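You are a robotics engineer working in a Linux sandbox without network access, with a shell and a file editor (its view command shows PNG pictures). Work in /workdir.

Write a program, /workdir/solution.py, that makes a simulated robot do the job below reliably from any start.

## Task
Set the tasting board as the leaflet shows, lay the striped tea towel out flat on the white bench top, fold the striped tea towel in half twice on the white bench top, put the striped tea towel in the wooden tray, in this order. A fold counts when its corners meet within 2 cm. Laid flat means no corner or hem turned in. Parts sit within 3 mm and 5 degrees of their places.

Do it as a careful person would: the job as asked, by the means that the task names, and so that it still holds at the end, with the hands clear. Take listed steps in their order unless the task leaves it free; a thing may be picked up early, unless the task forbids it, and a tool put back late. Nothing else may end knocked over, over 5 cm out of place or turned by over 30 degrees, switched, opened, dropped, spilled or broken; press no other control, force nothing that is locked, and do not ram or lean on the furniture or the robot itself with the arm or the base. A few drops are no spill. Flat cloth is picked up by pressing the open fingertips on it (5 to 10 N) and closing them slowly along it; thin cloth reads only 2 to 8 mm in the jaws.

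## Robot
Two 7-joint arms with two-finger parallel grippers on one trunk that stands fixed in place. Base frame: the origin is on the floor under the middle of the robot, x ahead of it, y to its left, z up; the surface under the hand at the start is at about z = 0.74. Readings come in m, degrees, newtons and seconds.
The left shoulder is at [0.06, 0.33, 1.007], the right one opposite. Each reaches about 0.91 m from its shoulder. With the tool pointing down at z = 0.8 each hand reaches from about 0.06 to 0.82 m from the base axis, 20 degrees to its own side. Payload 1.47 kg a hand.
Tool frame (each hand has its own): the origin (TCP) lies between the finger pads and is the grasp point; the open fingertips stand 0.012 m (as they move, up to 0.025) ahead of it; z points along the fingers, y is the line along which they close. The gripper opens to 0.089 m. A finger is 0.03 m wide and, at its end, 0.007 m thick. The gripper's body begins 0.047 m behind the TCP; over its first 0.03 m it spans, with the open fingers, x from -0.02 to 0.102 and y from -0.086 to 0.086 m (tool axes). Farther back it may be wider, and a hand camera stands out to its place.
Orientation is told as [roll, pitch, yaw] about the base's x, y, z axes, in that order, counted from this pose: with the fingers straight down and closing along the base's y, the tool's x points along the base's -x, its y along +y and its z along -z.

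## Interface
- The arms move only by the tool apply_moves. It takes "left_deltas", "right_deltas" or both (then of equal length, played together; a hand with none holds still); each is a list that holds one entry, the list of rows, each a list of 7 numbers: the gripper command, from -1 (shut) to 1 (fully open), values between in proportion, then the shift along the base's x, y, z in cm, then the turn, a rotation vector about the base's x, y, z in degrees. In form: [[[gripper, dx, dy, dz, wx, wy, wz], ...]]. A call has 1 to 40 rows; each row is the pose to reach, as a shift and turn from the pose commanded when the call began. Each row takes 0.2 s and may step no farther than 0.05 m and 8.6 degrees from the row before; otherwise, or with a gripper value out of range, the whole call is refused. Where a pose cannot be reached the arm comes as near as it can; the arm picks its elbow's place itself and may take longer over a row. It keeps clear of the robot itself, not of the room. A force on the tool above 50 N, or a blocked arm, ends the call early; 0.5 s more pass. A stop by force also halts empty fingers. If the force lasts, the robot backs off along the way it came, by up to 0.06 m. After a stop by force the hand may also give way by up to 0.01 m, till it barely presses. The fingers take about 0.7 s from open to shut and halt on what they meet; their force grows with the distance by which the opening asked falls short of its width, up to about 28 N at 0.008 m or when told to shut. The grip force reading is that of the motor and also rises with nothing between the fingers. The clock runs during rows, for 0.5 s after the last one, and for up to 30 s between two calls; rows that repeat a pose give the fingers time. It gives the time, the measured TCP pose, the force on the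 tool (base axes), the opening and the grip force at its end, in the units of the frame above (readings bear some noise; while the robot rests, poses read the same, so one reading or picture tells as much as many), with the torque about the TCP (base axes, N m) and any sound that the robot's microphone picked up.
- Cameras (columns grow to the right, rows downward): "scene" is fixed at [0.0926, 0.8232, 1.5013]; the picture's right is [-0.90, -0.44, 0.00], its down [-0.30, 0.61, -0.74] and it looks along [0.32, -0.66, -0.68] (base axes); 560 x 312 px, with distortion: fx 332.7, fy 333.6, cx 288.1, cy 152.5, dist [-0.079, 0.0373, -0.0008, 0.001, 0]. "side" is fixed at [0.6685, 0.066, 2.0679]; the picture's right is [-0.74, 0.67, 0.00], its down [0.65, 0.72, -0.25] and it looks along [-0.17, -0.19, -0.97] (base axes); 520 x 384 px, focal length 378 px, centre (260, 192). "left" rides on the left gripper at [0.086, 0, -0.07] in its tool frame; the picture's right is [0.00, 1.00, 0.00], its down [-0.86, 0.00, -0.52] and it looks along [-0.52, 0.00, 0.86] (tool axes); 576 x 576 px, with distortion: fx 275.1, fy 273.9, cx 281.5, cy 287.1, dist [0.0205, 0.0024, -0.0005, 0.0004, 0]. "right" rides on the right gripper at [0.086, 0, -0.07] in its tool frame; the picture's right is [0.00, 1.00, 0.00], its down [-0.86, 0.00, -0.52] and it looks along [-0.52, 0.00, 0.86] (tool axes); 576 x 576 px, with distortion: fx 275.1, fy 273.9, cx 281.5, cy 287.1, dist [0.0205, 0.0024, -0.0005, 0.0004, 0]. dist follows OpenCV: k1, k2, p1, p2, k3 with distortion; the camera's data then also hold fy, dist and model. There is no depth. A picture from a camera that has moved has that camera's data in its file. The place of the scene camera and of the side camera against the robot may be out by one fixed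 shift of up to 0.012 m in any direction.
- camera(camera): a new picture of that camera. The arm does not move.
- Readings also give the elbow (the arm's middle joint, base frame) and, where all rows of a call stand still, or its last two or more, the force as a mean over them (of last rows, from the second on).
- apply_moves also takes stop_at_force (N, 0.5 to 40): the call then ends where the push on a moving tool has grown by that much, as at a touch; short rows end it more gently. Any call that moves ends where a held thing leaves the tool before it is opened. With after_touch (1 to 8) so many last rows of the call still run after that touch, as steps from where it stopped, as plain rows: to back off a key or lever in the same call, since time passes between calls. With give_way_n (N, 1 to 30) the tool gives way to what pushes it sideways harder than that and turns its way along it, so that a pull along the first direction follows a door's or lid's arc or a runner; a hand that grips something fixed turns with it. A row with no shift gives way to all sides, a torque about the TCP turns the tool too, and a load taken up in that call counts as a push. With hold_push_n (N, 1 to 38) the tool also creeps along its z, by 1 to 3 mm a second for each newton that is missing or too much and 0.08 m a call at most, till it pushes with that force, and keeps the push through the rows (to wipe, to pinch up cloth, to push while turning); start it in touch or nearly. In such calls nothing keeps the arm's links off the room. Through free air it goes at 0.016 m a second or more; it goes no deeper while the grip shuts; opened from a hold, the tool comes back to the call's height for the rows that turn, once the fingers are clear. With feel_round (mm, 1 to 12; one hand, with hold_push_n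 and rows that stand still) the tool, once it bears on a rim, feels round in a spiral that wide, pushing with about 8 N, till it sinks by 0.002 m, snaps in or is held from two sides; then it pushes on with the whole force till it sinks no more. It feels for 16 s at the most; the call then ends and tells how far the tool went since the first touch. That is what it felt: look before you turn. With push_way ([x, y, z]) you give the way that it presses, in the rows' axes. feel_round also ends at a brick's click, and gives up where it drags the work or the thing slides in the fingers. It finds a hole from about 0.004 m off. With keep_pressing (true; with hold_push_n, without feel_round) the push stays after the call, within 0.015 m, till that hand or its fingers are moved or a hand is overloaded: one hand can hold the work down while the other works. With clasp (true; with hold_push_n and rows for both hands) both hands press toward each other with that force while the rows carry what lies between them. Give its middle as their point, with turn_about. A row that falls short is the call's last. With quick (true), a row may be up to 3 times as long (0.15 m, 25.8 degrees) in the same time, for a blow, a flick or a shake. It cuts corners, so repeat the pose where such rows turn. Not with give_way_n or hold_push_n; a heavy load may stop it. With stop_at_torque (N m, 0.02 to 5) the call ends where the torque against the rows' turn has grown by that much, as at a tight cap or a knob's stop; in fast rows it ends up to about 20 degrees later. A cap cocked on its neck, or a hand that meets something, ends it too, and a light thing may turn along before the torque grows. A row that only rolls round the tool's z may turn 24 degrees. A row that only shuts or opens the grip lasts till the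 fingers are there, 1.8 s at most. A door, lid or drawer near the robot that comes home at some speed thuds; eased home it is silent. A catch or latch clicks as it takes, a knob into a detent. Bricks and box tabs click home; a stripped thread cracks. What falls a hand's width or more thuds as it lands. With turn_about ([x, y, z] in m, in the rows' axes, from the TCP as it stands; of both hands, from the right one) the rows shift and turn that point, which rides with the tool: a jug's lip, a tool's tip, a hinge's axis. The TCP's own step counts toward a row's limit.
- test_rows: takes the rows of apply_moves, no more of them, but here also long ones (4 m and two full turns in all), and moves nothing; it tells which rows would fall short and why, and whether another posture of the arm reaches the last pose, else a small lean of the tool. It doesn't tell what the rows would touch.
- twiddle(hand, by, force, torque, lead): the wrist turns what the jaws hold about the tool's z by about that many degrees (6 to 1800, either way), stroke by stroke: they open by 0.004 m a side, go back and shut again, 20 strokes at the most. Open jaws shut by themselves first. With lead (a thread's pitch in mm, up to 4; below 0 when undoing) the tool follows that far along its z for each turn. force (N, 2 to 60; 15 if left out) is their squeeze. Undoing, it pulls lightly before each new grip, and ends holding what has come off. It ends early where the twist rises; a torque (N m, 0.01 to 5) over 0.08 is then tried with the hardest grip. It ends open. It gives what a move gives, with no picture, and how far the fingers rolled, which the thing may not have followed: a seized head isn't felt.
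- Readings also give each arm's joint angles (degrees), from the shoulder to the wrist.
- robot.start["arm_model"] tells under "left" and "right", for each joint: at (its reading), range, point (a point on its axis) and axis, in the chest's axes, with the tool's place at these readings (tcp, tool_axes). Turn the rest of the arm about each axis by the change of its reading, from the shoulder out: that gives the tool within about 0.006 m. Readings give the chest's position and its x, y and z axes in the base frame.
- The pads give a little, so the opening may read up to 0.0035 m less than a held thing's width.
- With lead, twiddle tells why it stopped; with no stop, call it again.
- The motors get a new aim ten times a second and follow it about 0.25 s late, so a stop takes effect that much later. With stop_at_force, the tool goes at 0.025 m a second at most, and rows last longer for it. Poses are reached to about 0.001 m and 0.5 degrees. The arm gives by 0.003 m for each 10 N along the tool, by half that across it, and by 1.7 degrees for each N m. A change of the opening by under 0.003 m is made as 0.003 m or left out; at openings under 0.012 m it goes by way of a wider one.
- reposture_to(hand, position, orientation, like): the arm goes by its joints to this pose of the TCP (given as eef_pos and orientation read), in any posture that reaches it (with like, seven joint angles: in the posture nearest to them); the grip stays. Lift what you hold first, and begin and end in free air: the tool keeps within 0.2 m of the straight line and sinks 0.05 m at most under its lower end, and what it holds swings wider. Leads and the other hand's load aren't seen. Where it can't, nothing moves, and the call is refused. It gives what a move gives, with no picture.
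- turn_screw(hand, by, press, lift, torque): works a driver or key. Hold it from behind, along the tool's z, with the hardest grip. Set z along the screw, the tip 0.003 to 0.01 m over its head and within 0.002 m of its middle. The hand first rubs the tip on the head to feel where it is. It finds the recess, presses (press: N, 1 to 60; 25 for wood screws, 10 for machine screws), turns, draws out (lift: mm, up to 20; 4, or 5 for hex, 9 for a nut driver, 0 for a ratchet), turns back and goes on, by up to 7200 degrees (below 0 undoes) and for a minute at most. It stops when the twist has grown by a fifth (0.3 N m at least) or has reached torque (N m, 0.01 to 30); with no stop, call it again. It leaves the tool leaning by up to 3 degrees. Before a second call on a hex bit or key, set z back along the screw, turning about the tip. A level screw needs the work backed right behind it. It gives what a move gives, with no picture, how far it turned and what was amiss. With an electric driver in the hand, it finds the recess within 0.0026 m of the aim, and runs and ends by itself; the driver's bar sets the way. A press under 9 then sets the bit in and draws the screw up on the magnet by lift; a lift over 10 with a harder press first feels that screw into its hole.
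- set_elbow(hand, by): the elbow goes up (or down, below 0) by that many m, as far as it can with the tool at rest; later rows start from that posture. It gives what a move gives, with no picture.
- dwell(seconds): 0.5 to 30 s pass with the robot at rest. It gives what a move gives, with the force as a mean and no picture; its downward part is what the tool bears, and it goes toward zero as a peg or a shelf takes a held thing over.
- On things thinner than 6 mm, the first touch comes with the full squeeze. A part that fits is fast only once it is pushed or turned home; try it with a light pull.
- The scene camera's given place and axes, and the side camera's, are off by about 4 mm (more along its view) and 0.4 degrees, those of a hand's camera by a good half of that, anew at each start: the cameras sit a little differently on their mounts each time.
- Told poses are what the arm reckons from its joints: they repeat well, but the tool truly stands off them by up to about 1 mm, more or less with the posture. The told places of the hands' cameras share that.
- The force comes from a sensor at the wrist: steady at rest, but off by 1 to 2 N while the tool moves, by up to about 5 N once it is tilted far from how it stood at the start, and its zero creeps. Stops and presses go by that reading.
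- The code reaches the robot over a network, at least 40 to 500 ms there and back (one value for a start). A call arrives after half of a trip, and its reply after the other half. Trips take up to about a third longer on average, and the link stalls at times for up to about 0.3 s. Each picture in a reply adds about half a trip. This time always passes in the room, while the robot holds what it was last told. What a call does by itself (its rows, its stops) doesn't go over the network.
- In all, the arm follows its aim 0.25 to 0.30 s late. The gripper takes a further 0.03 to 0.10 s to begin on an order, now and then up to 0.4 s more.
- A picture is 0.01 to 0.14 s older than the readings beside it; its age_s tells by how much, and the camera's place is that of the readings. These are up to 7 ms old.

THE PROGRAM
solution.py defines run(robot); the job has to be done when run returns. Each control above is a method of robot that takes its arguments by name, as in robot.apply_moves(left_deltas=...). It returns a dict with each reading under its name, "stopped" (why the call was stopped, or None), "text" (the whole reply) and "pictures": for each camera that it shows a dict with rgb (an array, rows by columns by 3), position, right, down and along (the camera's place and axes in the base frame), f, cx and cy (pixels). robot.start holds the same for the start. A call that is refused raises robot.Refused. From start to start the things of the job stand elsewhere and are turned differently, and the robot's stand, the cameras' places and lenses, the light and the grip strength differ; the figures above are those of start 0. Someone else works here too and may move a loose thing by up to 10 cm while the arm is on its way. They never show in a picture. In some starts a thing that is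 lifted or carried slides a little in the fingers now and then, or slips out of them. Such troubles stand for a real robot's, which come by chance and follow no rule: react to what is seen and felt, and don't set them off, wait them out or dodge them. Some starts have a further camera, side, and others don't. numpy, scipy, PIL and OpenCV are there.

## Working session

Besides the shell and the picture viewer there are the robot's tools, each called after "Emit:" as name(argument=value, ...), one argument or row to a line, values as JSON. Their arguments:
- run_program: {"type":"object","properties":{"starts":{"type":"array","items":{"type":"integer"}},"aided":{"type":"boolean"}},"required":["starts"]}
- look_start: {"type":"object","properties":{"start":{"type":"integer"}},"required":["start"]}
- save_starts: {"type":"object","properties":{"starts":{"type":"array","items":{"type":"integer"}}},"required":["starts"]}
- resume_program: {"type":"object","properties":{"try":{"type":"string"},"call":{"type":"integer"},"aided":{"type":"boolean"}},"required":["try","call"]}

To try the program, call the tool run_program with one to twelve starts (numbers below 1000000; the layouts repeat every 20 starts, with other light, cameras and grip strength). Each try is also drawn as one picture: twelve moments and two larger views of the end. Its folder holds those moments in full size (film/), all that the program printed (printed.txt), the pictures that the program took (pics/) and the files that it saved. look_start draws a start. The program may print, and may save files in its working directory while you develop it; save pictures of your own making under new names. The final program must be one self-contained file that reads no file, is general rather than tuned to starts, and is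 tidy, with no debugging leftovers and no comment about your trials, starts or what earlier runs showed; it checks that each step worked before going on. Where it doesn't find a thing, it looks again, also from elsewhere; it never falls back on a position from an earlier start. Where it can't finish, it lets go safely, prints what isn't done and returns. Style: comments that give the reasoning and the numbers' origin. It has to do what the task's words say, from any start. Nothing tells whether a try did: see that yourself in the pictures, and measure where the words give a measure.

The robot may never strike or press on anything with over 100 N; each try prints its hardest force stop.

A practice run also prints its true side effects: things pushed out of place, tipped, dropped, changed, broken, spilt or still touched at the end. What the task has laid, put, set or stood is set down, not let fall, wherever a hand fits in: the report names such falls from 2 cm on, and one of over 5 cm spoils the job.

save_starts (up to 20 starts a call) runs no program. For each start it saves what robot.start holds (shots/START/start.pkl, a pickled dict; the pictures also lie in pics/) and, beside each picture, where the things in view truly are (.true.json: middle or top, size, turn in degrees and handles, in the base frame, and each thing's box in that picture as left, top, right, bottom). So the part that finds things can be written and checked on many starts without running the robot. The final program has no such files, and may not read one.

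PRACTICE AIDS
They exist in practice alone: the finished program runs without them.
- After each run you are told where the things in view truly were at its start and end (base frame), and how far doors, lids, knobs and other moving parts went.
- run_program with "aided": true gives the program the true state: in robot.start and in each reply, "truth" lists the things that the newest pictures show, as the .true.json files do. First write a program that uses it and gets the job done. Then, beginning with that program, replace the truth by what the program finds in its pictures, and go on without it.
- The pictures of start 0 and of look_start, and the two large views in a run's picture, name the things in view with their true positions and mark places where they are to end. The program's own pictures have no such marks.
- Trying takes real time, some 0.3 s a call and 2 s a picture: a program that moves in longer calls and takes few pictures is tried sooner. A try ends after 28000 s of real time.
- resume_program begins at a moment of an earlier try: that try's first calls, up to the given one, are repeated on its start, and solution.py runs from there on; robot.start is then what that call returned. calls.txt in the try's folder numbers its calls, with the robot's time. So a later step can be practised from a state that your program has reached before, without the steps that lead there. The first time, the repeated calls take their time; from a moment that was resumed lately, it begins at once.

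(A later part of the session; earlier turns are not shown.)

```bash
cd /workdir && cat src/70_towel.py
```

```text
# ---------------------------------------------------------------------------- laying the towel out

# A pinch raises a pleat. At a corner it is made this far in from the edge that it runs along
# and from the other one, so that both fingertips bear fully on the cloth.
FROM_ALONG, FROM_ACROSS = 0.028, 0.019

# The hand's yaw against the hands' line at which the cloth is not twisted, when they hold a
# diagonal and when they hold a short hem; at_corner: it has pinched a corner that lay open.
Grip = namedtuple("Grip", "flip hem_flip at_corner")


# What a flat towel may seem to lack at its four corners, along a side, in length and in width.
# A corner that is turned in by one centimetre shows 9 mm or more.
FLAT_WITHIN = np.array([0.0075] * 4 + [0.008, 0.011, 0.012])


class TowelSpreader:
    def __init__(self, bench):
        self.bench, self.arms, self.hands = bench, bench.arms, ClothHands(bench)
        # The towel has room only with its length along x, in the lane between tray and board.
        # Places on the bench count from the lane's near right corner.
        self.origin = np.array([bench.edge + 0.018, bench.tray.corners[:, 1].max()])
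        width = bench.board.corners[:, 1].min() - self.origin[1]
        self.middle = min(width / 2, 0.185)
        self.lane = self.origin + (TOWEL_LENGTH / 2, self.middle)
        self.grips = {}      # of the hands that hold, in the order of taking hold
        self.tried = []      # the places at which the towel has been picked up
        self.diagonals = 0   # how often it has been laid down by one

    def see(self, hand, middle, z=1.14, yaw=180):
        if self.arms.elbow_is_out(hand):
            self.hands.park(hand)
        pic = self.bench.look_at(hand, middle - 0.03 * direction(yaw), z, yaw)
        return TowelView(Plan(pic, BENCH_Z + 0.002, middle, 0.4))

    def look(self):
        """The whole towel from above, wherever it is."""
        self.bench.rise(HANDS)
        self.hands.park("left")
        middle, z, view = self.lane, 1.14, None
        for aside in ((-0.1, 0.25), (0.0, -0.3), (-0.15, 0.0), (0.0, 0.0)):
            seen = self.see("right", middle, z)
            view = seen if seen.found else view
            if seen.found and seen.whole:
                break
            middle, z = seen.centre if seen.found else self.lane + aside, 1.17
        if view is None:
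            raise Failed("the towel was not found")
        dlook(self,view)
        return view

    def spread_out(self):
        """Lays the towel flat, and gives the view that shows it so."""
        flawed, by_hem = 0, False
        for _ in range(16):
            if self.arms.reply['clock']>PAR['tmax']: break
            try:
                view = self.look()
                if view.is_spread:
                    view = self.wipe_corners(view)
                if view.is_spread:
                    log('faults',np.round(1e3*view.drawn_in()))
                    # Pinches leave creases, so a trace of a curl has to be borne in the end.
                    if (view.drawn_in() < FLAT_WITHIN * (1 + 0.15 * max(flawed - 1, 0))).all():
                        return view
                    flawed += 1
                # A hem that did not spread the towel was a fold. What stays tucked under comes
                # to the top when the towel is turned over.
                hems = self.short_hems(view) if view.is_spread or not by_hem else []
                lay = self.lay_away if view.is_spread and by_hem and flawed % 2 == 0 else self.lay_out
                by_hem = any(self.lay_from(*hem, lay) for hem in hems)
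                if not by_hem:
                    self.unfurl(view)
            except Failed as e:
                log('EXC',e)
                by_hem = False
            self.put_down()
        raise Failed("the towel does not lie flat")

    def wipe_corners(self, view):
        """Wipes out the corners that are turned in. Gives the view after that."""
        corners, wiped = view.quadrangle(), False
        for k, lack in enumerate(view.drawn_in()[:4]):
            inward = unit(unit(corners[k - 1] - corners[k]) + unit(corners[k - 3] - corners[k]))
            # A flap's tip lies as far inside its fold as the corner's place is outside.
            spot, gap = corners[k] + (2 * lack + 0.032) * inward, min(2 * lack + 0.045, 0.086)
            for hand in sorted(HANDS, key=lambda h: dist(SHOULDER[h], spot)) if FLAT_WITHIN[k] < lack < 0.045 else []:
                yaws = sorted((heading(inward) + 90, heading(inward) - 90), key=lambda y: abs(wrap(y - mid_yaw(hand, spot))))
                pins = [Pin(spot, inward, p.yaw, -0.002, p.lean)
                        for _, p in self.hands.pinch_choices(hand, spot - gap / 2 * inward, yaws, gap)]
                pins = [pin for pin in pins if self.bench.clearance(hand_points(pin.pose(gap))) > 0.004]
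                if pins:
                    log('WIPE',k,hand[0],lack)
                    self.hands.park(OTHER[hand])
                    self.hands.wipe(hand, pins[0], gap)
                    wiped = True
                    break
        return self.look() if wiped else view

    def short_hems(self, view):
        """The hems that can be taken: left corner, right corner and the way the towel runs from them."""
        hems = []
        if view.is_spread:
            shape = view.rectangle()
            side = shape.axes[1] * np.sign(shape.axes[1, 0])
            corners = sorted(sorted(shape.corners, key=lambda c: c[0])[:2], key=lambda c: -c[1])
            for k, hem in enumerate((-left_of(side), left_of(side))):
                # A corner that is turned in is taken where the cloth now ends.
                tip = view.outline[np.argmin((view.outline - corners[k]) @ (side + hem))]
                corners[k] = corners[k] if dist(tip, corners[k]) < 0.006 else tip
            hems.append((*corners, side))
        tips = [t for t in view.tips() if t.is_open]
        return hems + [(a.xy, b.xy, unit(a.side + b.side)) for a in tips for b in tips
                       if a.xy[1] > b.xy[1] and a.ends_hem_at(b.xy, 0.27) and b.ends_hem_at(a.xy, 0.27)]

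    def lay_from(self, left, right, side, lay):
        """Takes a hem by its corners and lays the towel down so. False if they are out of reach."""
        way = left_of(side) * np.sign(left_of(side) @ (left - right))
        spots = {"left": left - FROM_ACROSS * way, "right": right + FROM_ACROSS * way}
        poses = self.hands.plan({h: self.hands.pinch_choices(h, xy + FROM_ALONG * side, [heading(way), heading(-way)])
                                 for h, xy in spots.items()})
        if poses:
            log('HEM',lay.__name__); dwhich(self,left,right)
            self.hands.pinch(poses)
            flips = {h: 180.0 * (abs(wrap(p.yaw - heading(way))) > 90) for h, p in poses.items()}
            lay(self.lift(Line.through(poses, flips)))
        return bool(poses)

    def unfurl(self, view):
        """Goes hand over hand from corner to corner, and lays the towel down from a short hem.

        What hangs lowest from any spot is a corner, and from a corner it is the opposite one.
        Held by that diagonal and laid down, the towel shows its other two corners.
        """
        self.take_first(view)
        for count in range(4):
            if not self.trail(*self.grips):
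                return
            line = self.draw_taut({h: g.flip for h, g in self.grips.items()})
            # Between the grips at two corners, a long edge measures 0.35 and the diagonal 0.43.
            if line.span > (0.335 if all(g.at_corner for g in self.grips.values()) else 0.385):
                break
            older, newer = self.grips
            worse = newer if count == 0 and self.grips[older].at_corner else older
            self.hands.follow([line.but(middle=self.lane, span=min(line.span, 0.2)).holding(HANG_Z + 0.03)], 0.04)
            self.let_go(worse)
        else:
            return
        if self.lay_diagonal(line):
            line = self.draw_taut({h: g.hem_flip for h, g in self.grips.items()})
            if line.span < 0.29 and all(g.at_corner for g in self.grips.values()):
                self.lay_out(line)
            elif line.span < 0.29:
                self.lay_away(line)

    def let_go(self, hand):
        self.hands.release([hand])
        del self.grips[hand]

    def take(self, hand, tip, toward, depth=0.022):
        """Pinches a tip, with the pleat pointing toward where the other hand is to hold.

        Of the two triangles that hang from a diagonal, the one beside a pleat curls up. The
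        left one is wanted, so at a corner the left hand pleats along the long edge and the
        right hand along the hem. False if the hand cannot get at the tip.
        """
        spot, turns = tip.xy + depth * tip.inward, (0, 20, -20, 40, -40)
        if tip.is_open:
            toward, across = (tip.side, tip.hem) if hand == "left" else (tip.hem, tip.side)
            spot, turns = tip.xy + FROM_ALONG * across + FROM_ACROSS * toward, (0, 10, -10)
        sense = 1 if hand == "right" else -1
        along = heading(sense * toward)
        hem = heading(sense * tip.hem) if tip.is_open else along
        first = along if abs(wrap(along - hem - 45)) < 90 else along + 180
        yaws = [first + flip + turn for flip in (0, 180) for turn in turns]
        poses = self.hands.plan({hand: self.hands.pinch_choices(hand, spot, yaws)})
        if poses:
            log('take',hand[0],round(100*tip.match),'yaw',round(poses[hand].yaw)); dwhich(self,tip.xy)
            self.hands.pinch(poses)
            flip = 180.0 * (abs(wrap(poses[hand].yaw - along)) > 90)
            # With its camera toward the chest, the hand would have no room at the bench's edge.
            hem_flip = max(wrap(along + flip - hem - 45) + 45, -30.0)
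            # What passed for a corner may be a fold's end; its pleat is then twice as thick.
            self.grips[hand] = Grip(flip, hem_flip, tip.is_open and self.arms.gap(hand) < 0.0042)
        return bool(poses)

    def take_first(self, view):
        """Takes the likeliest corner, with the left hand if it reaches: that one is to keep it."""
        self.grips = {}
        tips = sorted(view.tips(), key=lambda t: sum(dist(t.xy, xy) < 0.015 for xy in self.tried[-3:])
                      - t.match - t.is_open - 1.5 * dist(t.xy, view.centre))
        for tip in tips + [Tip(view.centre, direction(0), 0.0)]:
            for hand in HANDS:
                if self.hands.pinch_choices(hand, tip.xy + 0.02 * tip.inward, range(0, 360, 30)):
                    self.hands.park(OTHER[hand])
                    self.tried.append(tip.xy)
                    # Of a heap, the fingers should get no more than the outermost fold.
                    if self.take(hand, tip, tip.inward, depth=0.012):
                        return
        if self.bench.tray.beside(view.centre) > 0.0:
            raise Failed("the hands cannot get at the towel")
        self.take_from_tray(view)

    def take_from_tray(self, view):
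        """Pinches the towel as near its middle as the tray's walls let the hand come."""
        tray = self.bench.tray
        room = tray.size / 2 - 0.06
        spot = tray.xy + np.clip(tray.axes @ (view.centre - tray.xy), -room, room) @ tray.axes
        self.hands.park("left")
        self.hands.pinch({"right": Pose(spot, TOUCH_Z + 0.02, 180.0, gap=PINCH_GAP)})
        self.grips["right"] = Grip(0.0, 0.0, False)

    def trail(self, hand):
        """Hangs the towel from this hand and draws it out; True once the other hand has its end."""
        # The longest free stretch of the bench runs from behind the tray to before the board.
        start, end = self.origin + {"left": [(0.28, 0.12), (0.03, 0.48)], "right": [(0.11, 0.29), (0.42, -0.04)]}[hand]
        pose, other = self.arms.pose[hand], OTHER[hand]
        stations = [{hand: in_reach(hand, pose.but(z=max(pose.z, 0.95)))}]
        for t, z in ((0.0, 1.27), (0.12, 1.21), (0.85, 0.9), (1.0, 0.83)):
            xy = start + t * (end - start)
            stations.append({hand: in_reach(hand, Pose(xy, z, within_turn(hand, xy, 125.0 + self.grips[hand].flip), gap=0.0))})
        self.hands.park(other)
        self.hands.follow(stations[:2], step=0.04, rest=4)
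        self.hands.follow(stations[2:], step=0.04)
        view = self.see(other, start + 0.2 * (end - start))
        log('trail',hand[0]); dlook(self,view)
        tips = [t for t in view.tips() if dist(t.xy, end) > 0.14] if view.found else []
        tips.sort(key=lambda t: -dist(t.xy, end) - 0.05 * t.match - 0.07 * (t.match > 0.86))
        return any(self.take(other, tip, end - tip.xy) for tip in tips[:3])

    def lift(self, line):
        """Lifts the towel with both hands till it hangs free over the lane. Gives their line."""
        held = line.but(middle=self.origin + (0.1, self.middle), heading=90.0, span=max(line.span, 0.18))
        halfway = line.but(middle=(line.middle + held.middle) / 2, heading=(line.heading + 90.0) / 2)
        self.hands.follow([self.hands.raised(HANDS, 0.04)], step=0.02)
        self.hands.follow([halfway.holding(1.03), held.holding(HANG_Z)], step=0.035, rest=2)
        return held

    def draw_taut(self, flips):
        """Lifts the towel and parts the hands till they feel it pull. Gives their line."""
        line = Line.through(self.arms.pose, flips)
        line = self.lift(line.but(span=line.span - 0.01))
        self.hands.follow([line.but(span=0.49).holding(HANG_Z)], step=0.003, stop_at_force=PAR['taut'])
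        log('span',Line.through(self.arms.pose,flips).span,*[h[0]+str(int(flips[h]))+'uc'[int(g.at_corner)] for h,g in self.grips.items()])
        return line.but(span=Line.through(self.arms.pose, flips).span - 0.003)

    def lay(self, line, y, track):
        """Lays the hanging towel down. track: the hands' x in the lane and height over the bench."""
        stations = [self.hands.clear(line.but(middle=self.origin + (x, y)).holding(TOUCH_Z + up)) for x, up in track]
        self.hands.follow(stations[:1], step=0.03, rest=4)
        self.hands.follow(stations[1:])

    def lay_diagonal(self, line):
        """Lays down the two triangles, 0.235 deep, that hang from a diagonal.

        True once the right hand has the tip of the left one; else both hands have let go.
        """
        # The right hand stops above the tray, so that the left tip stays clear of the board.
        deeper = 0.0 if line.span > 0.385 else 0.05
        self.lay(line, 0.16, [(0.33 + deeper, 0.26 + deeper), (0.25 + deeper, 0.2 + deeper), (0.06, 0.035)])
        self.let_go("right")
        view = self.see("right", self.origin + (0.2, 0.17))
        dlook(self,view)
        self.diagonals += 1
        held = self.arms.pose["left"].xy
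        tips = view.tips() if view.found else []
        for tip in tips:
            tip.is_open = tip.match > 0.6 and tip.ends_hem_at(held, 0.15 if tip.match > 0.8 else 0.185)
            if tip.is_open and self.take("right", tip, tip.hem):
                return True
        # A tip that has curled up is known by its place. Pinching it creases it for good, so the
        # other diagonal is tried first.
        tips = [t for t in tips if 0.15 < dist(t.xy, held) < 0.29 and -53 < heading(t.xy - held) < 0]
        tips.sort(key=lambda t: -t.xy @ direction(20) - 0.05 * t.match)
        for tip in tips[:1] if self.diagonals > 1 else []:
            log('by place')
            if self.take("right", tip, unit(held - tip.xy)):
                return True
        self.arms.move(self.hands.clear({"left": in_reach("left", self.arms.pose["left"].but(z=TOUCH_Z + 0.01))}))
        self.let_go("left")
        return False

    def lay_away(self, line):
        """Draws the free hem up over the bench's edge, which smooths it; it stays within reach."""
        start = max(-0.045, 0.19 - self.origin[0])
        self.lay(line, self.middle - 0.015, [(start, 0.415), (start, 0.345), (0.108, 0.255), (0.338, 0.035), (0.378, 0.008)])
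        self.hands.release(HANDS, 0.03)

    def lay_out(self, line):
        """Lays the towel down from a short hem, the free hem first and at the far end.

        Let go on the bench, the held hem would stay pleated. So it is let go beyond the
        bench's edge, where it falls straight, and the towel is then drawn back on.
        """
        self.lay(line, self.middle, [(0.43, 0.385), (0.32, 0.325), (0.03, 0.04), (-0.035, 0.02)])
        self.hands.release(HANDS)
        self.draw_on(self.look())

    def draw_on(self, view):
        """Draws the towel by its far hem till all of it lies on the bench."""
        shape = view.rectangle()
        far = sorted(sorted(shape.corners, key=lambda c: -c[0])[:2], key=lambda c: -c[1])
        shift = np.array([self.origin[0] + TOWEL_LENGTH + 0.002 - np.mean(far, 0)[0], 0.0])
        insets = np.arange(0.045, 0.2, 0.015)
        poses = {h: self.hands.sliding_pose(h, corner + np.outer(insets, unit(shape.xy - corner)), shift)
                 for h, corner in zip(HANDS, far)}
        if not all(poses.values()) or room_between(*poses.values()) < 0.015:
            poses = {"right": self.hands.sliding_pose("right", np.mean(far, 0) - np.outer(insets - 0.02, (1, 0)), shift)}
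        log('slide',shift[0],len(poses))
        if all(poses.values()):
            self.hands.slide(poses, dict.fromkeys(poses, shift))

    def put_down(self):
        """Lowers what the hands still hold over the lane and lets go."""
        holders = self.hands.holders
        if len(holders) == 2:
            self.arms.grip({holders.pop(): 0.045})
        for hand in holders:
            self.bench.rise([OTHER[hand]])
            self.hands.park(OTHER[hand])
            pose = self.arms.pose[hand]
            xy = np.clip(pose.xy, self.lane - (0.1, 0.05), self.lane + (0.1, 0.05))
            self.arms.move({hand: [in_reach(hand, Pose(xy, z, within_turn(hand, xy, pose.yaw), gap=0.0))
                                   for z in (max(pose.z, 0.87), 0.79)]}, step=0.03)
            self.hands.release([hand])
```

```bash
cd /workdir && cat dev/dbg.py dev/draw.py dev/f2.py dev/r14.py dev/bb.sh dev/tl.sh dev/ts.sh dev/rs.sh dev/vw.py dev/_p.py; cat src/35_bench.py src/50_towel_see.py
```

```text
# ---------------- development only ----------------
import time as _time, pickle as _pickle
_T0=_time.time(); _LOG=[]; _N=[0]
def log(*a):
    with open('log.txt','a') as f: f.write(' '.join(np.array2string(x,precision=4,suppress_small=True) if isinstance(x,np.ndarray) else (f'{x:.4g}' if isinstance(x,float) else str(x)) for x in a)+'\n')
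def truth(r,name): return [t for t in (r.get('truth') or []) if t['name']==name]
class Spy:
    def __init__(s,robot):
        s.r=robot; s.start=robot.start; s.Refused=robot.Refused; s.n=0; s.truth=robot.start.get('truth')
        if 'left_eef_pos' not in s.start: s.start={**s.start,**s.dwell(seconds=0.5)}
    def __getattr__(s,name):
        f=getattr(s.r,name)
        def g(**kw):
            r=f(**kw); s.n+=1
            if r.get('truth'): s.truth=r['truth']
            if name=='camera':
                c=kw['camera']; p=r['pictures'][c]
                _pickle.dump({'pic':{k:v for k,v in p.items() if k!='rgb'},'truth':r.get('truth'),'r':{k:v for k,v in r.items() if k not in('pictures','truth','text')}},open(f'c{s.n:03d}_{c}.pkl','wb'))
                log(f'  #{s.n} camera {c}')
            elif name=='test_rows':
                if 'fall short' in r['text']: log(f'  #{s.n} test',r['text'][:260])
            else:
                hs=[h for h in HANDS if h+'_deltas' in kw] or ([kw['hand']] if 'hand' in kw else [])
                extra=[l for l in r['text'].split('\n') if not l.startswith(('clock','left_','right_','chest','left joints','right joints'))]
                o={k:v for k,v in kw.items() if 'deltas' not in k}
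                t=truth(r,'striped tea towel')
                log(f"  #{s.n} {r['clock']:.1f}s/{_time.time()-_T0:.0f} {name[:5]}",o or '',*[f"{h[0]} n{len(kw.get(h+'_deltas',[[]])[0])} {r[h+'_eef_pos']} {r[h+'_orientation']} F{r.get(h+'_mean force') or r[h+'_force']} g{r[h+'_finger_gap']}/{r[h+'_gripper_force']} J{[int(j) for j in r[h+'_joint angles']]}" for h in hs],*[e[:230] for e in extra], ('\n        T '+str(t[0]['own_corners'])+' '+str(t[0]['lies_open'])+' '+str(t[0]['top_z'])) if t and globals().get('LOGT') else '')
            return r
        return g
TN={'brewing cup':'brewing cup','lid':'china lid','bowl':'tasting bowl'}
def near(A,kind,xy):
    T=[t for t in A.robot.truth or [] if t['name']==TN[kind.name]]
    if T:
        t=min(T,key=lambda t:dist(t['centre'][:2],xy)); log('      true',np.array(t['centre'][:2])-xy,'foot',t['foot_top_z'][0],'tilt',t['tilt'])
def tlog(S):
    for t in S.truth or []:
        if t['name'] in('tasting board','brewing cup','china lid','tasting bowl'): log('   true',t['name'],t['centre'],t.get('yaw'),t.get('tilt'),t.get('foot_top_z'))
def draw_view(V,tips=(),C=None,extra=(),txt=''):
    P=V.plan; o=np.clip(P.colour*190,0,255).astype(np.uint8)[...,::-1].copy(); o[~P.seen]//=2
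    o=np.ascontiguousarray(o[::-1,::-1]); H,W=o.shape[:2]
    px=lambda q:(int(W-1-(q[1]-P.low[1])/P.cell),int(H-1-(q[0]-P.low[0])/P.cell))
    for t in tips:
        cv2.line(o,px(t.xy),px(t.xy+0.015*t.inward),(0,255,0),2); cv2.putText(o,f'{100*t.match:.0f}',px(t.xy-0.022*t.inward+[-.006,.012]),0,0.6,(0,110,0) if not t.is_open else (200,0,200),2)
    if C is not None:
        for k,c in enumerate(C): cv2.circle(o,px(c),4,(0,0,255),-1); cv2.putText(o,str(k),px(c),0,0.7,(0,0,255),2)
    for q in extra: cv2.circle(o,px(q),10,(255,255,255),2)
    o=o[130:-130,70:-70].copy(); cv2.putText(o,txt,(3,o.shape[0]-8),0,0.8,(0,0,255),2)
    return o
def tw(W):
    t=truth({'truth':W.arms.robot.truth},'striped tea towel'); return t[0] if t else None
def tsum(W):
    t=tw(W)
    if not t: return ''
    C=np.array(t['own_corners']); S=[dist(C[i,:2],C[j,:2]) for i,j in ((0,1),(2,3),(1,2),(3,0),(0,2),(1,3))]
    return f"open {t['lies_open']} top {t['top_z']} d{[int(round(1e3*x)) for x in S]} z{[int(round(1e3*z-740)) for z in C[:,2]]}".replace(', ',' ')
_K=[0]
def dlook(W,V):
    if not V.found: return log("LOOK nothing")
    _K[0]+=1; t=tw(W)
    cv2.imwrite(f'o{_K[0]:02d}.jpg',draw_view(V,V.tips() if V.found and V.area<0.1 else (),t and t['own_corners'],txt=str(t and t['lies_open'])))
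    log('LOOK',_K[0],'call',W.arms.robot.n,tsum(W),'area',V.area,'' if V.whole else 'NOT WHOLE')
def dwhich(W,*spots):
    t=tw(W)
    if t:
        C=np.array(t['own_corners'])[:,:2]
        log('   is',*[f'c{np.argmin(np.linalg.norm(C-s,axis=1))}@{1e3*np.linalg.norm(C-s,axis=1).min():.0f}' for s in spots])
def dcorners(W,corners):
    t=tw(W)
    if t:
        C=np.array(t['own_corners'])[:,:2]
        log('   corner errors',*[tuple(int(round(1e3*v)) for v in c-C[np.argmin(np.linalg.norm(C-c,axis=1))]) for c in corners])
def dhang(W):
    t=tw(W)
    if t:
        C=np.array(t['own_corners']); m=C.mean(0)
        log('   corners',np.round(m,3),*[str(tuple(int(round(1e3*v)) for v in c-m)).replace(' ','') for c in C])
def save_bench(B):
    _pickle.dump((B.tray.__dict__,B.board.__dict__,B.edge,[b.__dict__ for b in B.leaflet],[(p.kind.name,p.xy,p.foot_z) for p in B.parts],B.arms.mount),open('bench.pkl','wb'))
def load_bench(B,data):
    import base64
    tray,board,B.edge,leaf,parts,B.arms.mount=_pickle.loads(base64.b64decode(data))
    blk=lambda d:Block(d['xy'],d['top'],d['size'],d['yaw'],d['radius'])
    B.tray,B.board,B.leaflet=blk(tray),blk(board),[blk(d) for d in leaf]
    B.parts=[Part({k.name:k for k in (CUP,LID,BOWL)}[n],xy,z) for n,xy,z in parts]
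PAR={}
def snap(A,name,hs=('right',)):
    for h in hs:
        p=A.picture(h); cv2.imwrite(f'z{name}{h[0]}.jpg',p['rgb'][200:480,130:440,::-1])
def report(W,v,name):
    t=tw(W); C=np.array(t['own_corners']) if t else np.zeros((4,3))
    D=lambda i,j:int(round(1e3*dist(C[i],C[j])))
    log('RES',name,'pairs',D(0,3),D(1,2),'all',max(D(i,j) for i in range(4) for j in range(4)),'fit',np.round(1e3*v.rectangle().size),'box',np.round(1e3*Block.round_outline(v.outline,0).size)); dhang(W)
def big(A,name,hand='left'):
    p=A.picture(hand); cv2.imwrite(f'z{name}{hand[0]}.jpg',cv2.resize(p['rgb'][270:420,170:400,::-1],None,fx=2,fy=2,interpolation=cv2.INTER_CUBIC))
def frame(W,o,u,v):
    R=np.array([[*u,0],[*v,0],[0,0,1]]).T
    def rel(name):
        t=tw(W)
        if not t: return
        C=np.array(t['own_corners']); c=np.append(C[:,:2].mean(0) if o is None else o,0.74)
        log('LOOK',name,*[str(tuple(int(round(x)) for x in 1e3*(q-c)@R)).replace(' ','') for q in C])
    return rel

def wide(A,name,hand='left'):
    p=A.picture(hand); cv2.imwrite(f'z{name}{hand[0]}.jpg',cv2.resize(p['rgb'][190:420,130:440,::-1],None,fx=1.6,fy=1.6,interpolation=cv2.INTER_CUBIC))
def closeup(W,v,name):
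    c=max(v.rectangle().corners,key=lambda c:c[0]-0.3*c[1]*(name=='c2'))
    W.bench.travel({'right':Pose(c+(-0.03,0),0.83,180)},rest=2); p=W.arms.picture('right'); cv2.imwrite(f'z{name}.jpg',p['rgb'][100:420,130:440,::-1])
def run(robot):
    S=Spy(robot); A=Arms(S); B=Bench(A)
    PAR.update(tmax=720,taut=1.2)
    try:
        B.survey(); BoardSetter(B).run(); save_bench(B)
        W=TowelSpreader(B); log('TOWEL call',S.n,'origin',W.origin)
        F=TowelFolder(W)
        v=W.spread_out(); log('FLAT',A.reply['clock'],'call',S.n)
        F.fold_first(F.square_up(F.calibrate(v.centre)))
        v=W.look(); report(W,v,'f1')
        way=F.fold_second(v)
        v=W.look(); report(W,v,'f2'); closeup(W,v,'c1')
        B.find_tray(B.look_at('right',B.tray.xy,1.08,180)); log('tray',B.tray.xy,B.tray.yaw,B.tray.size)
        F.carry(v.rectangle(),way)
        v=W.see('right',B.tray.xy,1.05); dlook(W,v); report(W,v,'tray'); closeup(W,v,'c2')
    except Exception as e:
        import traceback; log(traceback.format_exc())
def run(robot):
    S=Spy(robot); A=Arms(S); B=Bench(A); load_bench(B,BENCH_DATA); save_bench(B); A.mount['right']=np.array([-0.001,0.0004,-0.0002,-0.0018,-0.0004,0.0004])
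    PAR.update(push=16,push2=8,lag=2,gaps=(0.052,0.052),ends=(0.019,0.021),track=((0.235,0.15),(0.21,0.118),(0.15,0.108),(0.048,0.035),(0.013,0.008),(0.0,0.008)),strip3=0.045,carry=0); PAR.update(EXP)
    try:
        W=TowelSpreader(B); log('TOWEL call',S.n,'origin',W.origin,'mid',W.middle)
        F=TowelFolder(W); H=W.hands
        v=W.look()
        if v.area>0.08: F.fold_first(v.quadrangle()); v=W.look()
        if v.area>0.045:
            report(W,v,'f1'); way=F.fold_second(v); v=W.look()
        else: way=direction(240)
        report(W,v,'f2')
        if not PAR['carry']: return
        F.carry(v.rectangle(),way)
        v=W.see('right',B.tray.xy,1.05); dlook(W,v); report(W,v,'tray')
    except Exception as e:
        import traceback; log(traceback.format_exc())
#!/bin/bash
# bb.sh RUN -> dev/_bench.py
echo "BENCH_DATA='$(base64 -w0 /workdir/runs/$1/bench.pkl)'" > /workdir/dev/_bench.py
#!/bin/bash
# towel-stage digest
case $1 in *_start*) G=/workdir/runs/$1;; *) G="/workdir/runs/$1*";; esac
for r in $G; do echo "--- $(basename $r)"; python3 - "$r/log.txt" <<'P'
import sys,re
t=open(sys.argv[1]).read()
t=t[t.find('TOWEL'):] if 'TOWEL' in t else t[-600:]
t=re.sub(r'\n \[',' [',t); t=re.sub(r'\[ +','[',t); t=re.sub(r' +\]',']',t)
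out=''
if 'Traceback' in t:
    k=t.find('Traceback'); tb=t[k:].strip().split('\n'); t=t[:k]+'\nLOOK!! '+' | '.join(x.strip() for x in tb[-4:] if '~~' not in x and '^^' not in x)
for l in t.split('\n'):
    if l.startswith('  #'):
        if out.count('!!')<2 and re.search('passed its limit|out of reach|blocked|fall short',l): out+='\n     !!'+re.sub(r'J\[.*?\]|stops so far.*? N|\(the readings.*','',l)[:250]+'\n    '
    elif l and not l.startswith('        T') and l!='faults None': out+=('\n' if l.startswith('LOOK') else ' ')+re.sub(' +',' ',l.strip())[:260]
print(out.strip())
P
done
#!/bin/bash
# very short digest
for r in $(ls -d /workdir/runs/$1_* | sed 's/.*start//' | sort -n); do /workdir/dev/tl.sh $1_start$r | sed -e 's/ top [0-9.]* / /; s/ area [0-9.]*//; s/call [0-9]* //; s/pinched/p/g; s/ d\[.*\] z\[[^]]*\]//; s/LOOK //; s/open //; s/ yaw [-0-9]*//g; s/NOT WHOLE/NW/; s/take //; s/trail/tr/g; s/ is / /; s/p 0.00/p/g; s/span 0./S/; s/ 125 0//; s/faults/F/; s/TOWEL origin.*//; s/^--- [0-9]*_start/#/' | cut -c1-${2:-90} | paste -sd'|' | cut -c1-${3:-900}; done
#!/bin/bash
# digest + montage of the last run
cd /workdir; R=$(ls -d runs/* | tail -1 | sed 's/runs.//; s/_start.*//'); date +%T; dev/tl.sh $R | sed 's/corners \[[^]]*\]/\n  C/g; s/ call [0-9]*//; s/ d\[[^]]*\] z\[[^]]*\] area [0-9.]*//' | grep -v "^TOWEL\|^---"; python3 dev/vw.py $R ${1:-6} ${2:-0.85} "${@:3}" 2>/dev/null
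#!/usr/bin/env python3
"""vw.py RUN cols scale names... -> v/a.jpg"""
import cv2,sys,glob,os,re
sys.path.insert(0,'/workdir/dev')
from mont import mont
runs=[]
for a in sys.argv[1].split(','):
    runs+=sorted(glob.glob('/workdir/runs/'+a+('' if '_start' in a else '_*')),key=lambda r:int(re.findall(r'start(\d+)',r)[0]))
cols=int(sys.argv[2]); sc=float(sys.argv[3])
ims=[]
for run in runs:
  for n in sys.argv[4:]:
    for f in sorted(glob.glob(run+'/'+n+'.png')+glob.glob(run+'/'+n+'.jpg')):
        im=cv2.resize(cv2.imread(f),None,fx=sc,fy=sc,interpolation=cv2.INTER_AREA if sc<1 else cv2.INTER_CUBIC)
        cv2.putText(im,re.findall(r'start(\d+)',run)[0]+' '+os.path.basename(f)[:-4],(3,14),0,0.5,(0,0,255),1); ims.append(im)
cv2.imwrite(os.environ.get('O','/workdir/v/a.jpg'),mont(ims,cols),[1,88])
EXP=dict(roll=40,carry=1,track=((0.26,0.14),(0.245,0.124),(0.17,0.114),(0.14,0.098),(0.048,0.03),(0.013,0.006),(0.0,0.006)),strip3=0.04,thick=0.0045,endc=0.062,rollc=40,trackc=((0.21,0.15),(0.19,0.115),(0.11,0.105),(0.095,0.08),(0.04,0.03),(0.012,0.008),(0,0.008)),smooth=[((-0.045,0),90,3),((-0.045,-0.045),90,3),((0.02,-0.07),0,3),((-0.025,-0.07),0,3)])


class Part:
    def __init__(self, kind, xy, foot_z):
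        self.kind, self.xy, self.foot_z = kind, xy, foot_z

    @property
    def block(self):
        return Block(self.xy, self.foot_z + self.kind.height, radius=0.0295)


class Bench:
    """Where things stand, as last seen, and the looks that keep it up to date."""

    def __init__(self, arms):
        self.arms = arms
        self.tray = self.board = self.edge = self.leaflet = None
        self.parts = []

    def blocks(self, without=None):
        known = [self.tray, self.board, *(self.leaflet or [])]
        return [b for b in known if b] + [p.block for p in self.parts if p is not without]

    def clearance(self, points, without=None):
        return min([b.clearance(points) for b in self.blocks(without)], default=1.0)

    def rise(self, hands, z=CLEAR_Z):
        """Lifts these hands straight up, if they are lower than z."""
        low = {h: in_reach(h, self.arms.pose[h].but(z=z)) for h in hands
               if self.arms.pose[h].z < z - 0.005}
        if low:
            self.arms.move(low)

    def travel(self, poses, rest=0):
        """Takes empty hands to these poses, over everything that stands on the bench."""
        self.rise(poses)
        for z in np.arange(CLEAR_Z, 1.09, 0.035):
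            ways = {h: [in_reach(h, p.but(z=max(p.z, z))) for p in (self.arms.pose[h], goal)]
                    for h, goal in poses.items()}
            if all(self.clearance(hand_points(a.toward(b, t))) > 0.01
                   for a, b in ways.values() for t in np.linspace(0.1, 0.9, 9)):
                break
        self.arms.move({h: way + [in_reach(h, poses[h])] for h, way in ways.items()}, rest=rest)

    def look_at(self, hand, xy, z, yaw):
        """A picture with xy some 12 degrees off straight down, mid-way in the free field."""
        ahead = CAMERA_OUT - 0.21 * (z + CAMERA_UP - BENCH_Z)
        self.travel({hand: Pose(xy + ahead * direction(yaw), z, yaw)}, rest=2)
        return self.arms.picture(hand)

    def survey(self):
        # Both cameras turn inward: that is the short way round from the start, at a height
        # above the leaflet.
        self.arms.move({h: in_reach(h, p.but(z=1.08, gap=FULL_GAP)) for h, p in self.arms.pose.items()})
        self.travel({"left": Pose((0.43, 0.12), 1.08, 90), "right": Pose((0.43, -0.42), 1.08, 270)}, 2)
        self.find_tray(self.arms.picture("right"))
        for count, pic in enumerate(self.left_views()):
            if count and self.board and self.edge and self.leaflet and self.all_parts_seen():
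                break
        if not (self.board and self.edge):
            raise Failed("the board or the bench's edge was not found")
        # With no leaflet in sight, nothing behind the board counts as free.
        self.leaflet = self.leaflet or [Block(self.board.xy + (0.29, 0.0), 1.0, (0.3, 0.6))]

    def left_views(self):
        """Pictures of the left part of the bench from ever new places, each taken in."""
        for xy, z, yaw in (((0.43, 0.12), 1.08, 90), ((0.43, 0.36), 1.08, 90), ((0.55, 0.25), 1.06, 30),
                           ((0.42, -0.05), 1.04, 90), ((0.35, 0.2), 1.0, 180), ((0.35, 0.42), 1.0, 180),
                           ((0.58, 0.4), 1.03, 180), ((0.56, 0.12), 1.03, 180)):
            self.travel({"left": Pose(xy, z, yaw)}, rest=2)
            pic = self.arms.picture("left")
            self.board = find_board(pic) or self.board
            self.edge = self.edge or find_front_edge(pic, self.tray)
            if self.board:
                self.leaflet = self.leaflet or find_leaflet(pic, self.board)
            if self.leaflet:
                self.note_parts(pic)
            yield pic

    def find_tray(self, pic):
        for y in (-0.55, -0.35, -0.6, -0.45):
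            tray, whole = find_tray(pic)
            if whole:
                self.tray = tray
                return
            pic = self.look_at("right", tray.xy if tray else np.array([0.45, y]), 1.08,
                               self.arms.pose["right"].yaw)
        raise Failed("the tray was not found")

    def note_parts(self, pic, centre=None, reach=0.45):
        """Takes in the loose parts that this picture shows."""
        for kind in (BOWL, CUP, LID):
            for xy in find_rings(pic, kind, BENCH_Z, centre, reach):
                # The leaflet has prints of all parts: whatever is seen through it is not there.
                sight = np.linspace(pic["position"], (*xy, BENCH_Z + kind.rim), 30)
                if self.board.beside(xy) > 0.01 and all(b.clearance(sight) > 0 for b in self.leaflet):
                    self.note(Part(kind, xy, BENCH_Z))

    def note(self, part):
        """A part replaces whatever was thought to stand in its place."""
        self.parts = [p for p in self.parts
                      if dist(p.xy, part.xy) > 0.04 or p.foot_z + 0.03 < part.foot_z] + [part]

    def all_parts_seen(self):
        kinds = [p.kind for p in self.parts]
        return CUP in kinds and LID in kinds and kinds.count(BOWL) >= 3


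# ---------------------------------------------------------------------------- seeing the towel

# The towel, measured lying flat: the stripes run along its length; each edge band is blue.
TOWEL_LENGTH, TOWEL_WIDTH = 0.395, 0.294
STRIPE_PERIOD, WHITE_STRIPE, EDGE_BANDS = 0.038, 0.0125, (0.026, 0.016)


def is_blue(colour):
    """Lit folds still have twice as much blue as red; the bluest shadows have 1.3 times."""
    return (colour[..., 2] > 1.6 * colour[..., 0]) & (colour[..., 2] > 0.25)


def stripe_edge(plan, xy, way):
    """The place, moved along this way onto the edge of a stripe if one is within 6 mm."""
    steps = np.arange(-0.006, 0.0061, 0.001)
    spots = xy + np.outer(steps, way)[:, None] + np.outer(np.arange(-0.01, 0.011, 0.002), left_of(way))
    change = np.diff(is_blue(plan.sample(plan.colour, spots)).mean(1))
    return xy + way * (change @ (steps[1:] - 0.0005) / change.sum() if abs(change.sum()) > 0.7 else 0.0)


class Tip:
    """A point that sticks out of the towel's outline.

    match is near 1 where the stripes round it are those of a corner lying open; side and
    hem are then the ways in which the long edge and the short one run from it.
    """

    def __init__(self, xy, inward, match, side=None, hem=None):
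        self.xy, self.inward, self.match, self.side, self.hem = xy, inward, match, side, hem
        self.is_open = match > 0.75

    def ends_hem_at(self, xy, least):
        """Whether this corner's short hem runs to that place, and is at least so long."""
        return least < dist(self.xy, xy) < 0.31 and self.hem @ unit(xy - self.xy) > 0.9


class TowelView:
    """The towel's blue stripes and outline in a plan of the bench."""

    def __init__(self, plan):
        self.plan = plan
        blue = plan.opened(is_blue(plan.colour) & plan.seen, 0.003)
        blobs = plan.outlines(plan.closed(blue, 0.031))   # bridges the white stripes
        self.found = bool(blobs) and area_of(blobs[0]) > 0.002
        if self.found:
            self.outline = blobs[0]
            self.mask = plan.filled(self.outline)
            self.blue = blue & self.mask
            self.area = area_of(self.outline)
            self.centre = plan.xy[self.mask].mean(0)
            self.whole = plan.shows_all(self.outline)

    def rectangle(self):
        """The rectangle that most of the outline lies on; its yaw is that of its shorter side."""
        def block(p):
            return Block(p[:2], BENCH_Z, p[2:4], np.degrees(p[4]))

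        first = Block.round_outline(self.outline, BENCH_Z)
        fit = least_squares(lambda p: block(p).beside(self.outline) / 0.0015,
                            [*first.xy, *(first.size - 0.002), np.radians(first.yaw)],
                            x_scale=0.002, loss="cauchy")
        return block(fit.x)

    def quadrangle(self):
        """Where lines along the four sides meet: near right, far right, far left, near left."""
        shape = self.rectangle()
        corners = np.array(sorted(shape.corners, key=lambda c: heading(c - shape.xy)))
        sides = []
        for start, end in zip(corners, np.roll(corners, -1, 0)):
            way = unit(end - start)
            along, aside = ((self.outline - start) @ np.column_stack([way, left_of(way)])).T
            near = (abs(aside) < 0.015) & (along > 0.02) & (along < dist(start, end) - 0.02)
            # White stripes end at a hem unseen, which dents it: the outer part is what counts.
            fit = np.zeros(2)
            for _ in range(2):
                if near.any() and np.ptp(along[near]) > 0.08:
                    fit = np.polyfit(along[near], aside[near], 1)
                near &= aside < np.polyval(fit, along) + 0.0005
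            normal = left_of(way) - fit[0] * way
            sides.append((normal, normal @ start + fit[1]))
        return np.array([np.linalg.solve([a[0], b[0]], [a[1], b[1]])
                         for a, b in zip(sides[-1:] + sides, sides)])

    @property
    def is_spread(self):
        """Whether the towel lies mostly open, with its length along x."""
        return self.area > 0.8 * TOWEL_LENGTH * TOWEL_WIDTH and abs(self.rectangle().axes[1, 0]) > 0.85

    def drawn_in(self):
        """How far the corners of the spread towel fall short, then its sides, then its size."""
        corners = self.quadrangle()
        ends = np.roll(corners, -1, 0)
        sides = self.gap_to(np.linspace(corners, ends, 9)[1:-1].reshape(-1, 2))
        size = np.linalg.norm(ends - corners, axis=1).reshape(2, 2).mean(0)
        return np.array([*self.gap_to(corners), sides.max(), *((TOWEL_LENGTH, TOWEL_WIDTH) - size)])

    def gap_to(self, places):
        """How far each place is from the outline."""
        return np.linalg.norm(self.outline - np.asarray(places)[:, None], axis=2).min(1)

    def tips(self):
        """The outline's convex points, each tried against the pattern of a corner."""
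        line, reach = self.outline, int(0.024 / self.plan.cell)
        chord = (np.roll(line, reach, 0) + np.roll(line, -reach, 0)) / 2
        jut = np.linalg.norm(chord - line, axis=1) * self.plan.sample(self.mask, chord)
        tips = []
        for i in np.argsort(-jut):
            if jut[i] < 0.0075:
                break
            if all(dist(line[i], t.xy) > 0.022 for t in tips):
                tips.append(self._as_corner(line[i], unit(chord[i] - line[i])))
        return tips

    def _as_corner(self, xy, inward):
        # A patch of 45 by 62 mm from the corner on takes in the edge band, the first white
        # stripe and part of the next blue one; a 10 mm margin round it has to be bare bench.
        u, v = (a.ravel() for a in np.meshgrid(np.arange(-0.0085, 0.045, 0.003),
                                               np.arange(-0.0085, 0.062, 0.003)))
        shifts = np.stack(np.meshgrid(*[np.arange(-0.004, 0.0041, 0.002)] * 2), -1).reshape(-1, 2)
        best = Tip(xy, inward, 0.0)
        for band in EDGE_BANDS:
            inside = (u > 0) & (v > 0)
            stripe = inside & ((v < band) | ((v - band) % STRIPE_PERIOD > WHITE_STRIPE))
            parts = (stripe, inside & ~stripe, (u < 0) & (v > 0), v < 0)
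            for side in (1, -1):
                for turn in np.arange(-28.0, 29.0, 4.0):
                    along = direction(heading(inward) - 45 * side + turn)
                    across = side * left_of(along)
                    patch = np.outer(u, along) + np.outer(v, across)
                    right = self.plan.sample(self.blue, xy + shifts[:, None] + patch) == stripe
                    score = np.prod([right[:, part].mean(1) for part in parts], axis=0)
                    k = np.argmax(score)
                    if score[k] > best.match:
                        best = Tip(xy + shifts[k], unit(along + across), score[k], along, across)
        return best if best.match > 0.5 else Tip(xy, inward, best.match)
```

```bash
cd /workdir && for s in 13 14 16 4 15 18 0; do grep -B3 "RES f1" runs/073_start$s/log.txt | grep -o "call [0-9]*" | tr '\n' ' '; grep "^mount" runs/073_start$s/log.txt; done; awk '/RES f1/{f=1} f' runs/073_start13/log.txt | cut -c1-330 | head -24; cat dev/r15.py | head -40
```

```text
call 171 mount [-0.0022 -0.0001 -0.0009 -0.0004  0.0009 -0.0001]
mount [ 0.002  -0.0019  0.0002 -0.002  -0.0058 -0.0025]
call 172 mount [ 0.0014 -0.0008 -0.0007 -0.0028  0.0029  0.0008]
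mount [-0.0001  0.0005  0.0017 -0.0021  0.0017  0.0005]
call 174 mount [ 0.0019  0.0013 -0.0002  0.0014  0.0012  0.0007]
mount [-0.0019  0.0004  0.0014 -0.0038  0.0086  0.0035]
call 213 mount [-0.0033 -0.003  -0.0012 -0.      0.0042  0.0014]
mount [ 0.0026  0.0006 -0.0001 -0.0028 -0.0022 -0.0009]
call 171 mount [ 0.0002 -0.0024  0.0003 -0.0031  0.0025  0.0008]
mount [ 0.0013 -0.0024  0.0021 -0.0011 -0.0037 -0.0025]
call 217 mount [-0.0008 -0.0028 -0.0003 -0.0019  0.0052  0.0014]
mount [-0.001  -0.0009  0.0009 -0.0021  0.0023  0.0025]
call 289 mount [-0.     -0.0013 -0.0006 -0.0012  0.0006  0.0002]
mount [-0.0007 -0.0018  0.     -0.0053 -0.0023 -0.0006]
RES f1 pairs 4 4 all 298 fit [196. 293.] box [200. 296.]
   corners [0.598 0.014 0.741] (-128,77,1) (126,-73,0) (128,-76,0) (-128,73,0)
LOOK before (-152,2,2) (143,2,1) (146,1,1) (-150,-1,1)
  #172 413.4s/787 apply  r n17 [0.4795, -0.1896, 0.9001] [-0.1, 0.1, 60.0] F[0.5, 0.0, -0.4] g0.052/0.1 J[44, 0, -26, 129, 0, 51, 138] 
  #173 417.3s/791 apply  l n15 [0.6173, 0.0474, 0.8995] [0.3, -0.1, -120.0] F[0.2, 0.3, 0.0] g0.052/0.1 J[9, 35, 23, 81, -14, 65, 95] 
  #174 419.5s/792 apply  l n7 [0.587, -0.0039, 0.8154] [0.2, -0.1, -120.0] F[-0.2, 0.1, 0.4] g0.052/0.1 J[13, 41, 24, 86, -19, 55, 103] r n7 [0.51, -0.1376, 0.8155] [-0.1, 0.1, 60.2] F[0.6, -0.4, -0.1] g0.052/0.1 J[49, 18, -27, 123, 12, 41, 134] 
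  #175 camera left
  #176 camera right
own -4.3 -3.3
  #177 422.0s/797 apply  l n6 [0.5861, -0.0037, 0.7766] [0.2, -0.1, -120.0] F[-0.4, 0.2, 0.6] g0.052/0.0 J[14, 45, 22, 87, -20, 51, 104] r n6 [0.5099, -0.1369, 0.7764] [-0.1, 0.1, 60.2] F[0.3, 0.0, 0.0] g0.052/0.1 J[48, 23, -25, 123, 16, 36, 131] 
  #178 436.5s/857 apply {'hold_push_n': 8} l n14 [0.5877, -0.0062, 0.7676] [0.5, 0.1, -120.1] F[-3.0, 0.1, 8.5] g0.0061/4.2 J[15, 46, 21, 87, -20, 50, 104] r n14 [0.5115, -0.1359, 0.7683] [0.0, -0.3, 60.1] F[-0.7, 0.1, 8.1] g0.0082/9.3 J[47, 24, -24, 123, 17, 34, 130] 
pinched 0.0061 0.0082
LOOK shut (-124,10,2) (122,5,3) (129,6,1) (-123,7,1)
  #179 camera left
  #180 camera right
  #181 440.8s/876 apply {'hold_push_n': 6} l n8 [0.5885, -0.0048, 0.764] [0.1, 0.0, -120.2] F[-0.8, 1.1, 6.3] g0.0581/0.5 J[15, 46, 21, 86, -20, 50, 104] r n8 [0.5112, -0.1368, 0.7636] [-0.1, -0.3, 59.8] F[0.5, -0.5, 5.0] g0.0575/0.4 J[47, 25, -23, 123, 18, 34, 130] 
  #182 442.9s/881 apply  l n7 [0.5845, -0.0034, 0.8096] [0.1, 0.0, -120.2] F[-0.43, -0.05, 0.35] g0.052/0.2 J[14, 41, 22, 87, -18, 54, 103] r n7 [0.5075, -0.1375, 0.8099] [0.1, 0.2, 60.2] F[0.47, -0.13, -0.11] g0.0517/0.1 J[49, 18, -26, 123, 12, 40, 133] 
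LOOK again (-140,7,2) (143,2,3) (149,3,1) (-138,5,1)
  #183 camera left
  #184 camera right
own 1.2 0.5
  #185 445.4s/884 apply  l n6 [0.5898, -0.0059, 0.7725] [0.1, 0.0, -120.2] F[-0.3, 0.0, 0.7] g0.052/0.0 J[16, 45, 21, 86, -19, 51, 103] r n6 [0.5105, -0.1391, 0.7731] [0.1, 0.2, 60.2] F[-0.1, -0.3, 0.0] g0.0517/0.1 J[47, 24, -24, 123, 16, 35, 130] 
  #186 450.6s/906 apply {'hold_push_n': 8} l n14 [0.591, -0.0073, 0.7678] [0.1, -0.2, -120.2] F[-1.9, 1.1, 7.7] g0.0099/26.8 J[16, 46, 20, 85, -19, 51, 103] r n14 [0.5128, -0.138, 0.7673] [0.0, -0.3, 60.0] F[1.0, 0.6, 7.6] g0.0099/26.1 J[46, 24, -23, 123, 17, 34, 130] 
pinched 0.0099 0.0099
def run(robot):
    S=Spy(robot); A=Arms(S); B=Bench(A); load_bench(B,BENCH_DATA); save_bench(B); A.mount['right']=np.array([-0.001,0.0004,-0.0002,-0.0018,-0.0004,0.0004])
    try:
        W=TowelSpreader(B); log('TOWEL call',S.n,'origin',W.origin,'mid',W.middle); H=W.hands
        v=W.look(); Q=v.quadrangle()
        for k,h in ((0,0.028),(1,0.018)):
            C=Q[k]; d=unit(unit(Q[(k+1)%4]-C)+unit(Q[k-1]-C)); yaw=min((wind('right',C,heading(d)+s) for s in (90,-90)),key=lambda y:abs(y-mid_yaw('right',C)))
            def rel(name):
                T=np.array(tw(W)['own_corners']); q=T[np.argmin(np.linalg.norm(T[:,:2]-C,axis=1))]
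                log('LOOK',name,[int(round(1e3*x)) for x in ((q[:2]-C)@d,(q[:2]-C)@left_of(d),q[2]-0.74)],tsum(W))
            rel('before')
            H.scoop('right',Pin(C+(h+0.003)*d,d,yaw,0.001),h+0.02); rel('scooped')
            p=A.pose['right']; A.move({'right':p.but(z=p.z+0.004)}); A.grip({'right':0.012}); p=A.pose['right']
            A.move({'right':[p.but(z=p.z+0.003,xy=p.xy+0.006*d),p.but(z=p.z+0.003,xy=p.xy+0.019*d)]},step=0.005,rest=1); rel('folded')
            A.play({'right':[A.pose['right']]*10},hold_push_n=7); rel('pressed')
            A.move(H.raised(['right'],0.05),step=0.02,rest=5); rel('dogear'); wide(A,f'{k}a','right')
            for n in range(2):
                H.wipe('right',Pin(C+(2*h+0.03)*d,d,yaw,(-0.002,-0.0005)[n])); rel('wiped'); wide(A,f'{k}b{n}','right')
        v=W.look()
    except Exception as e:
        import traceback; log(traceback.format_exc())
```

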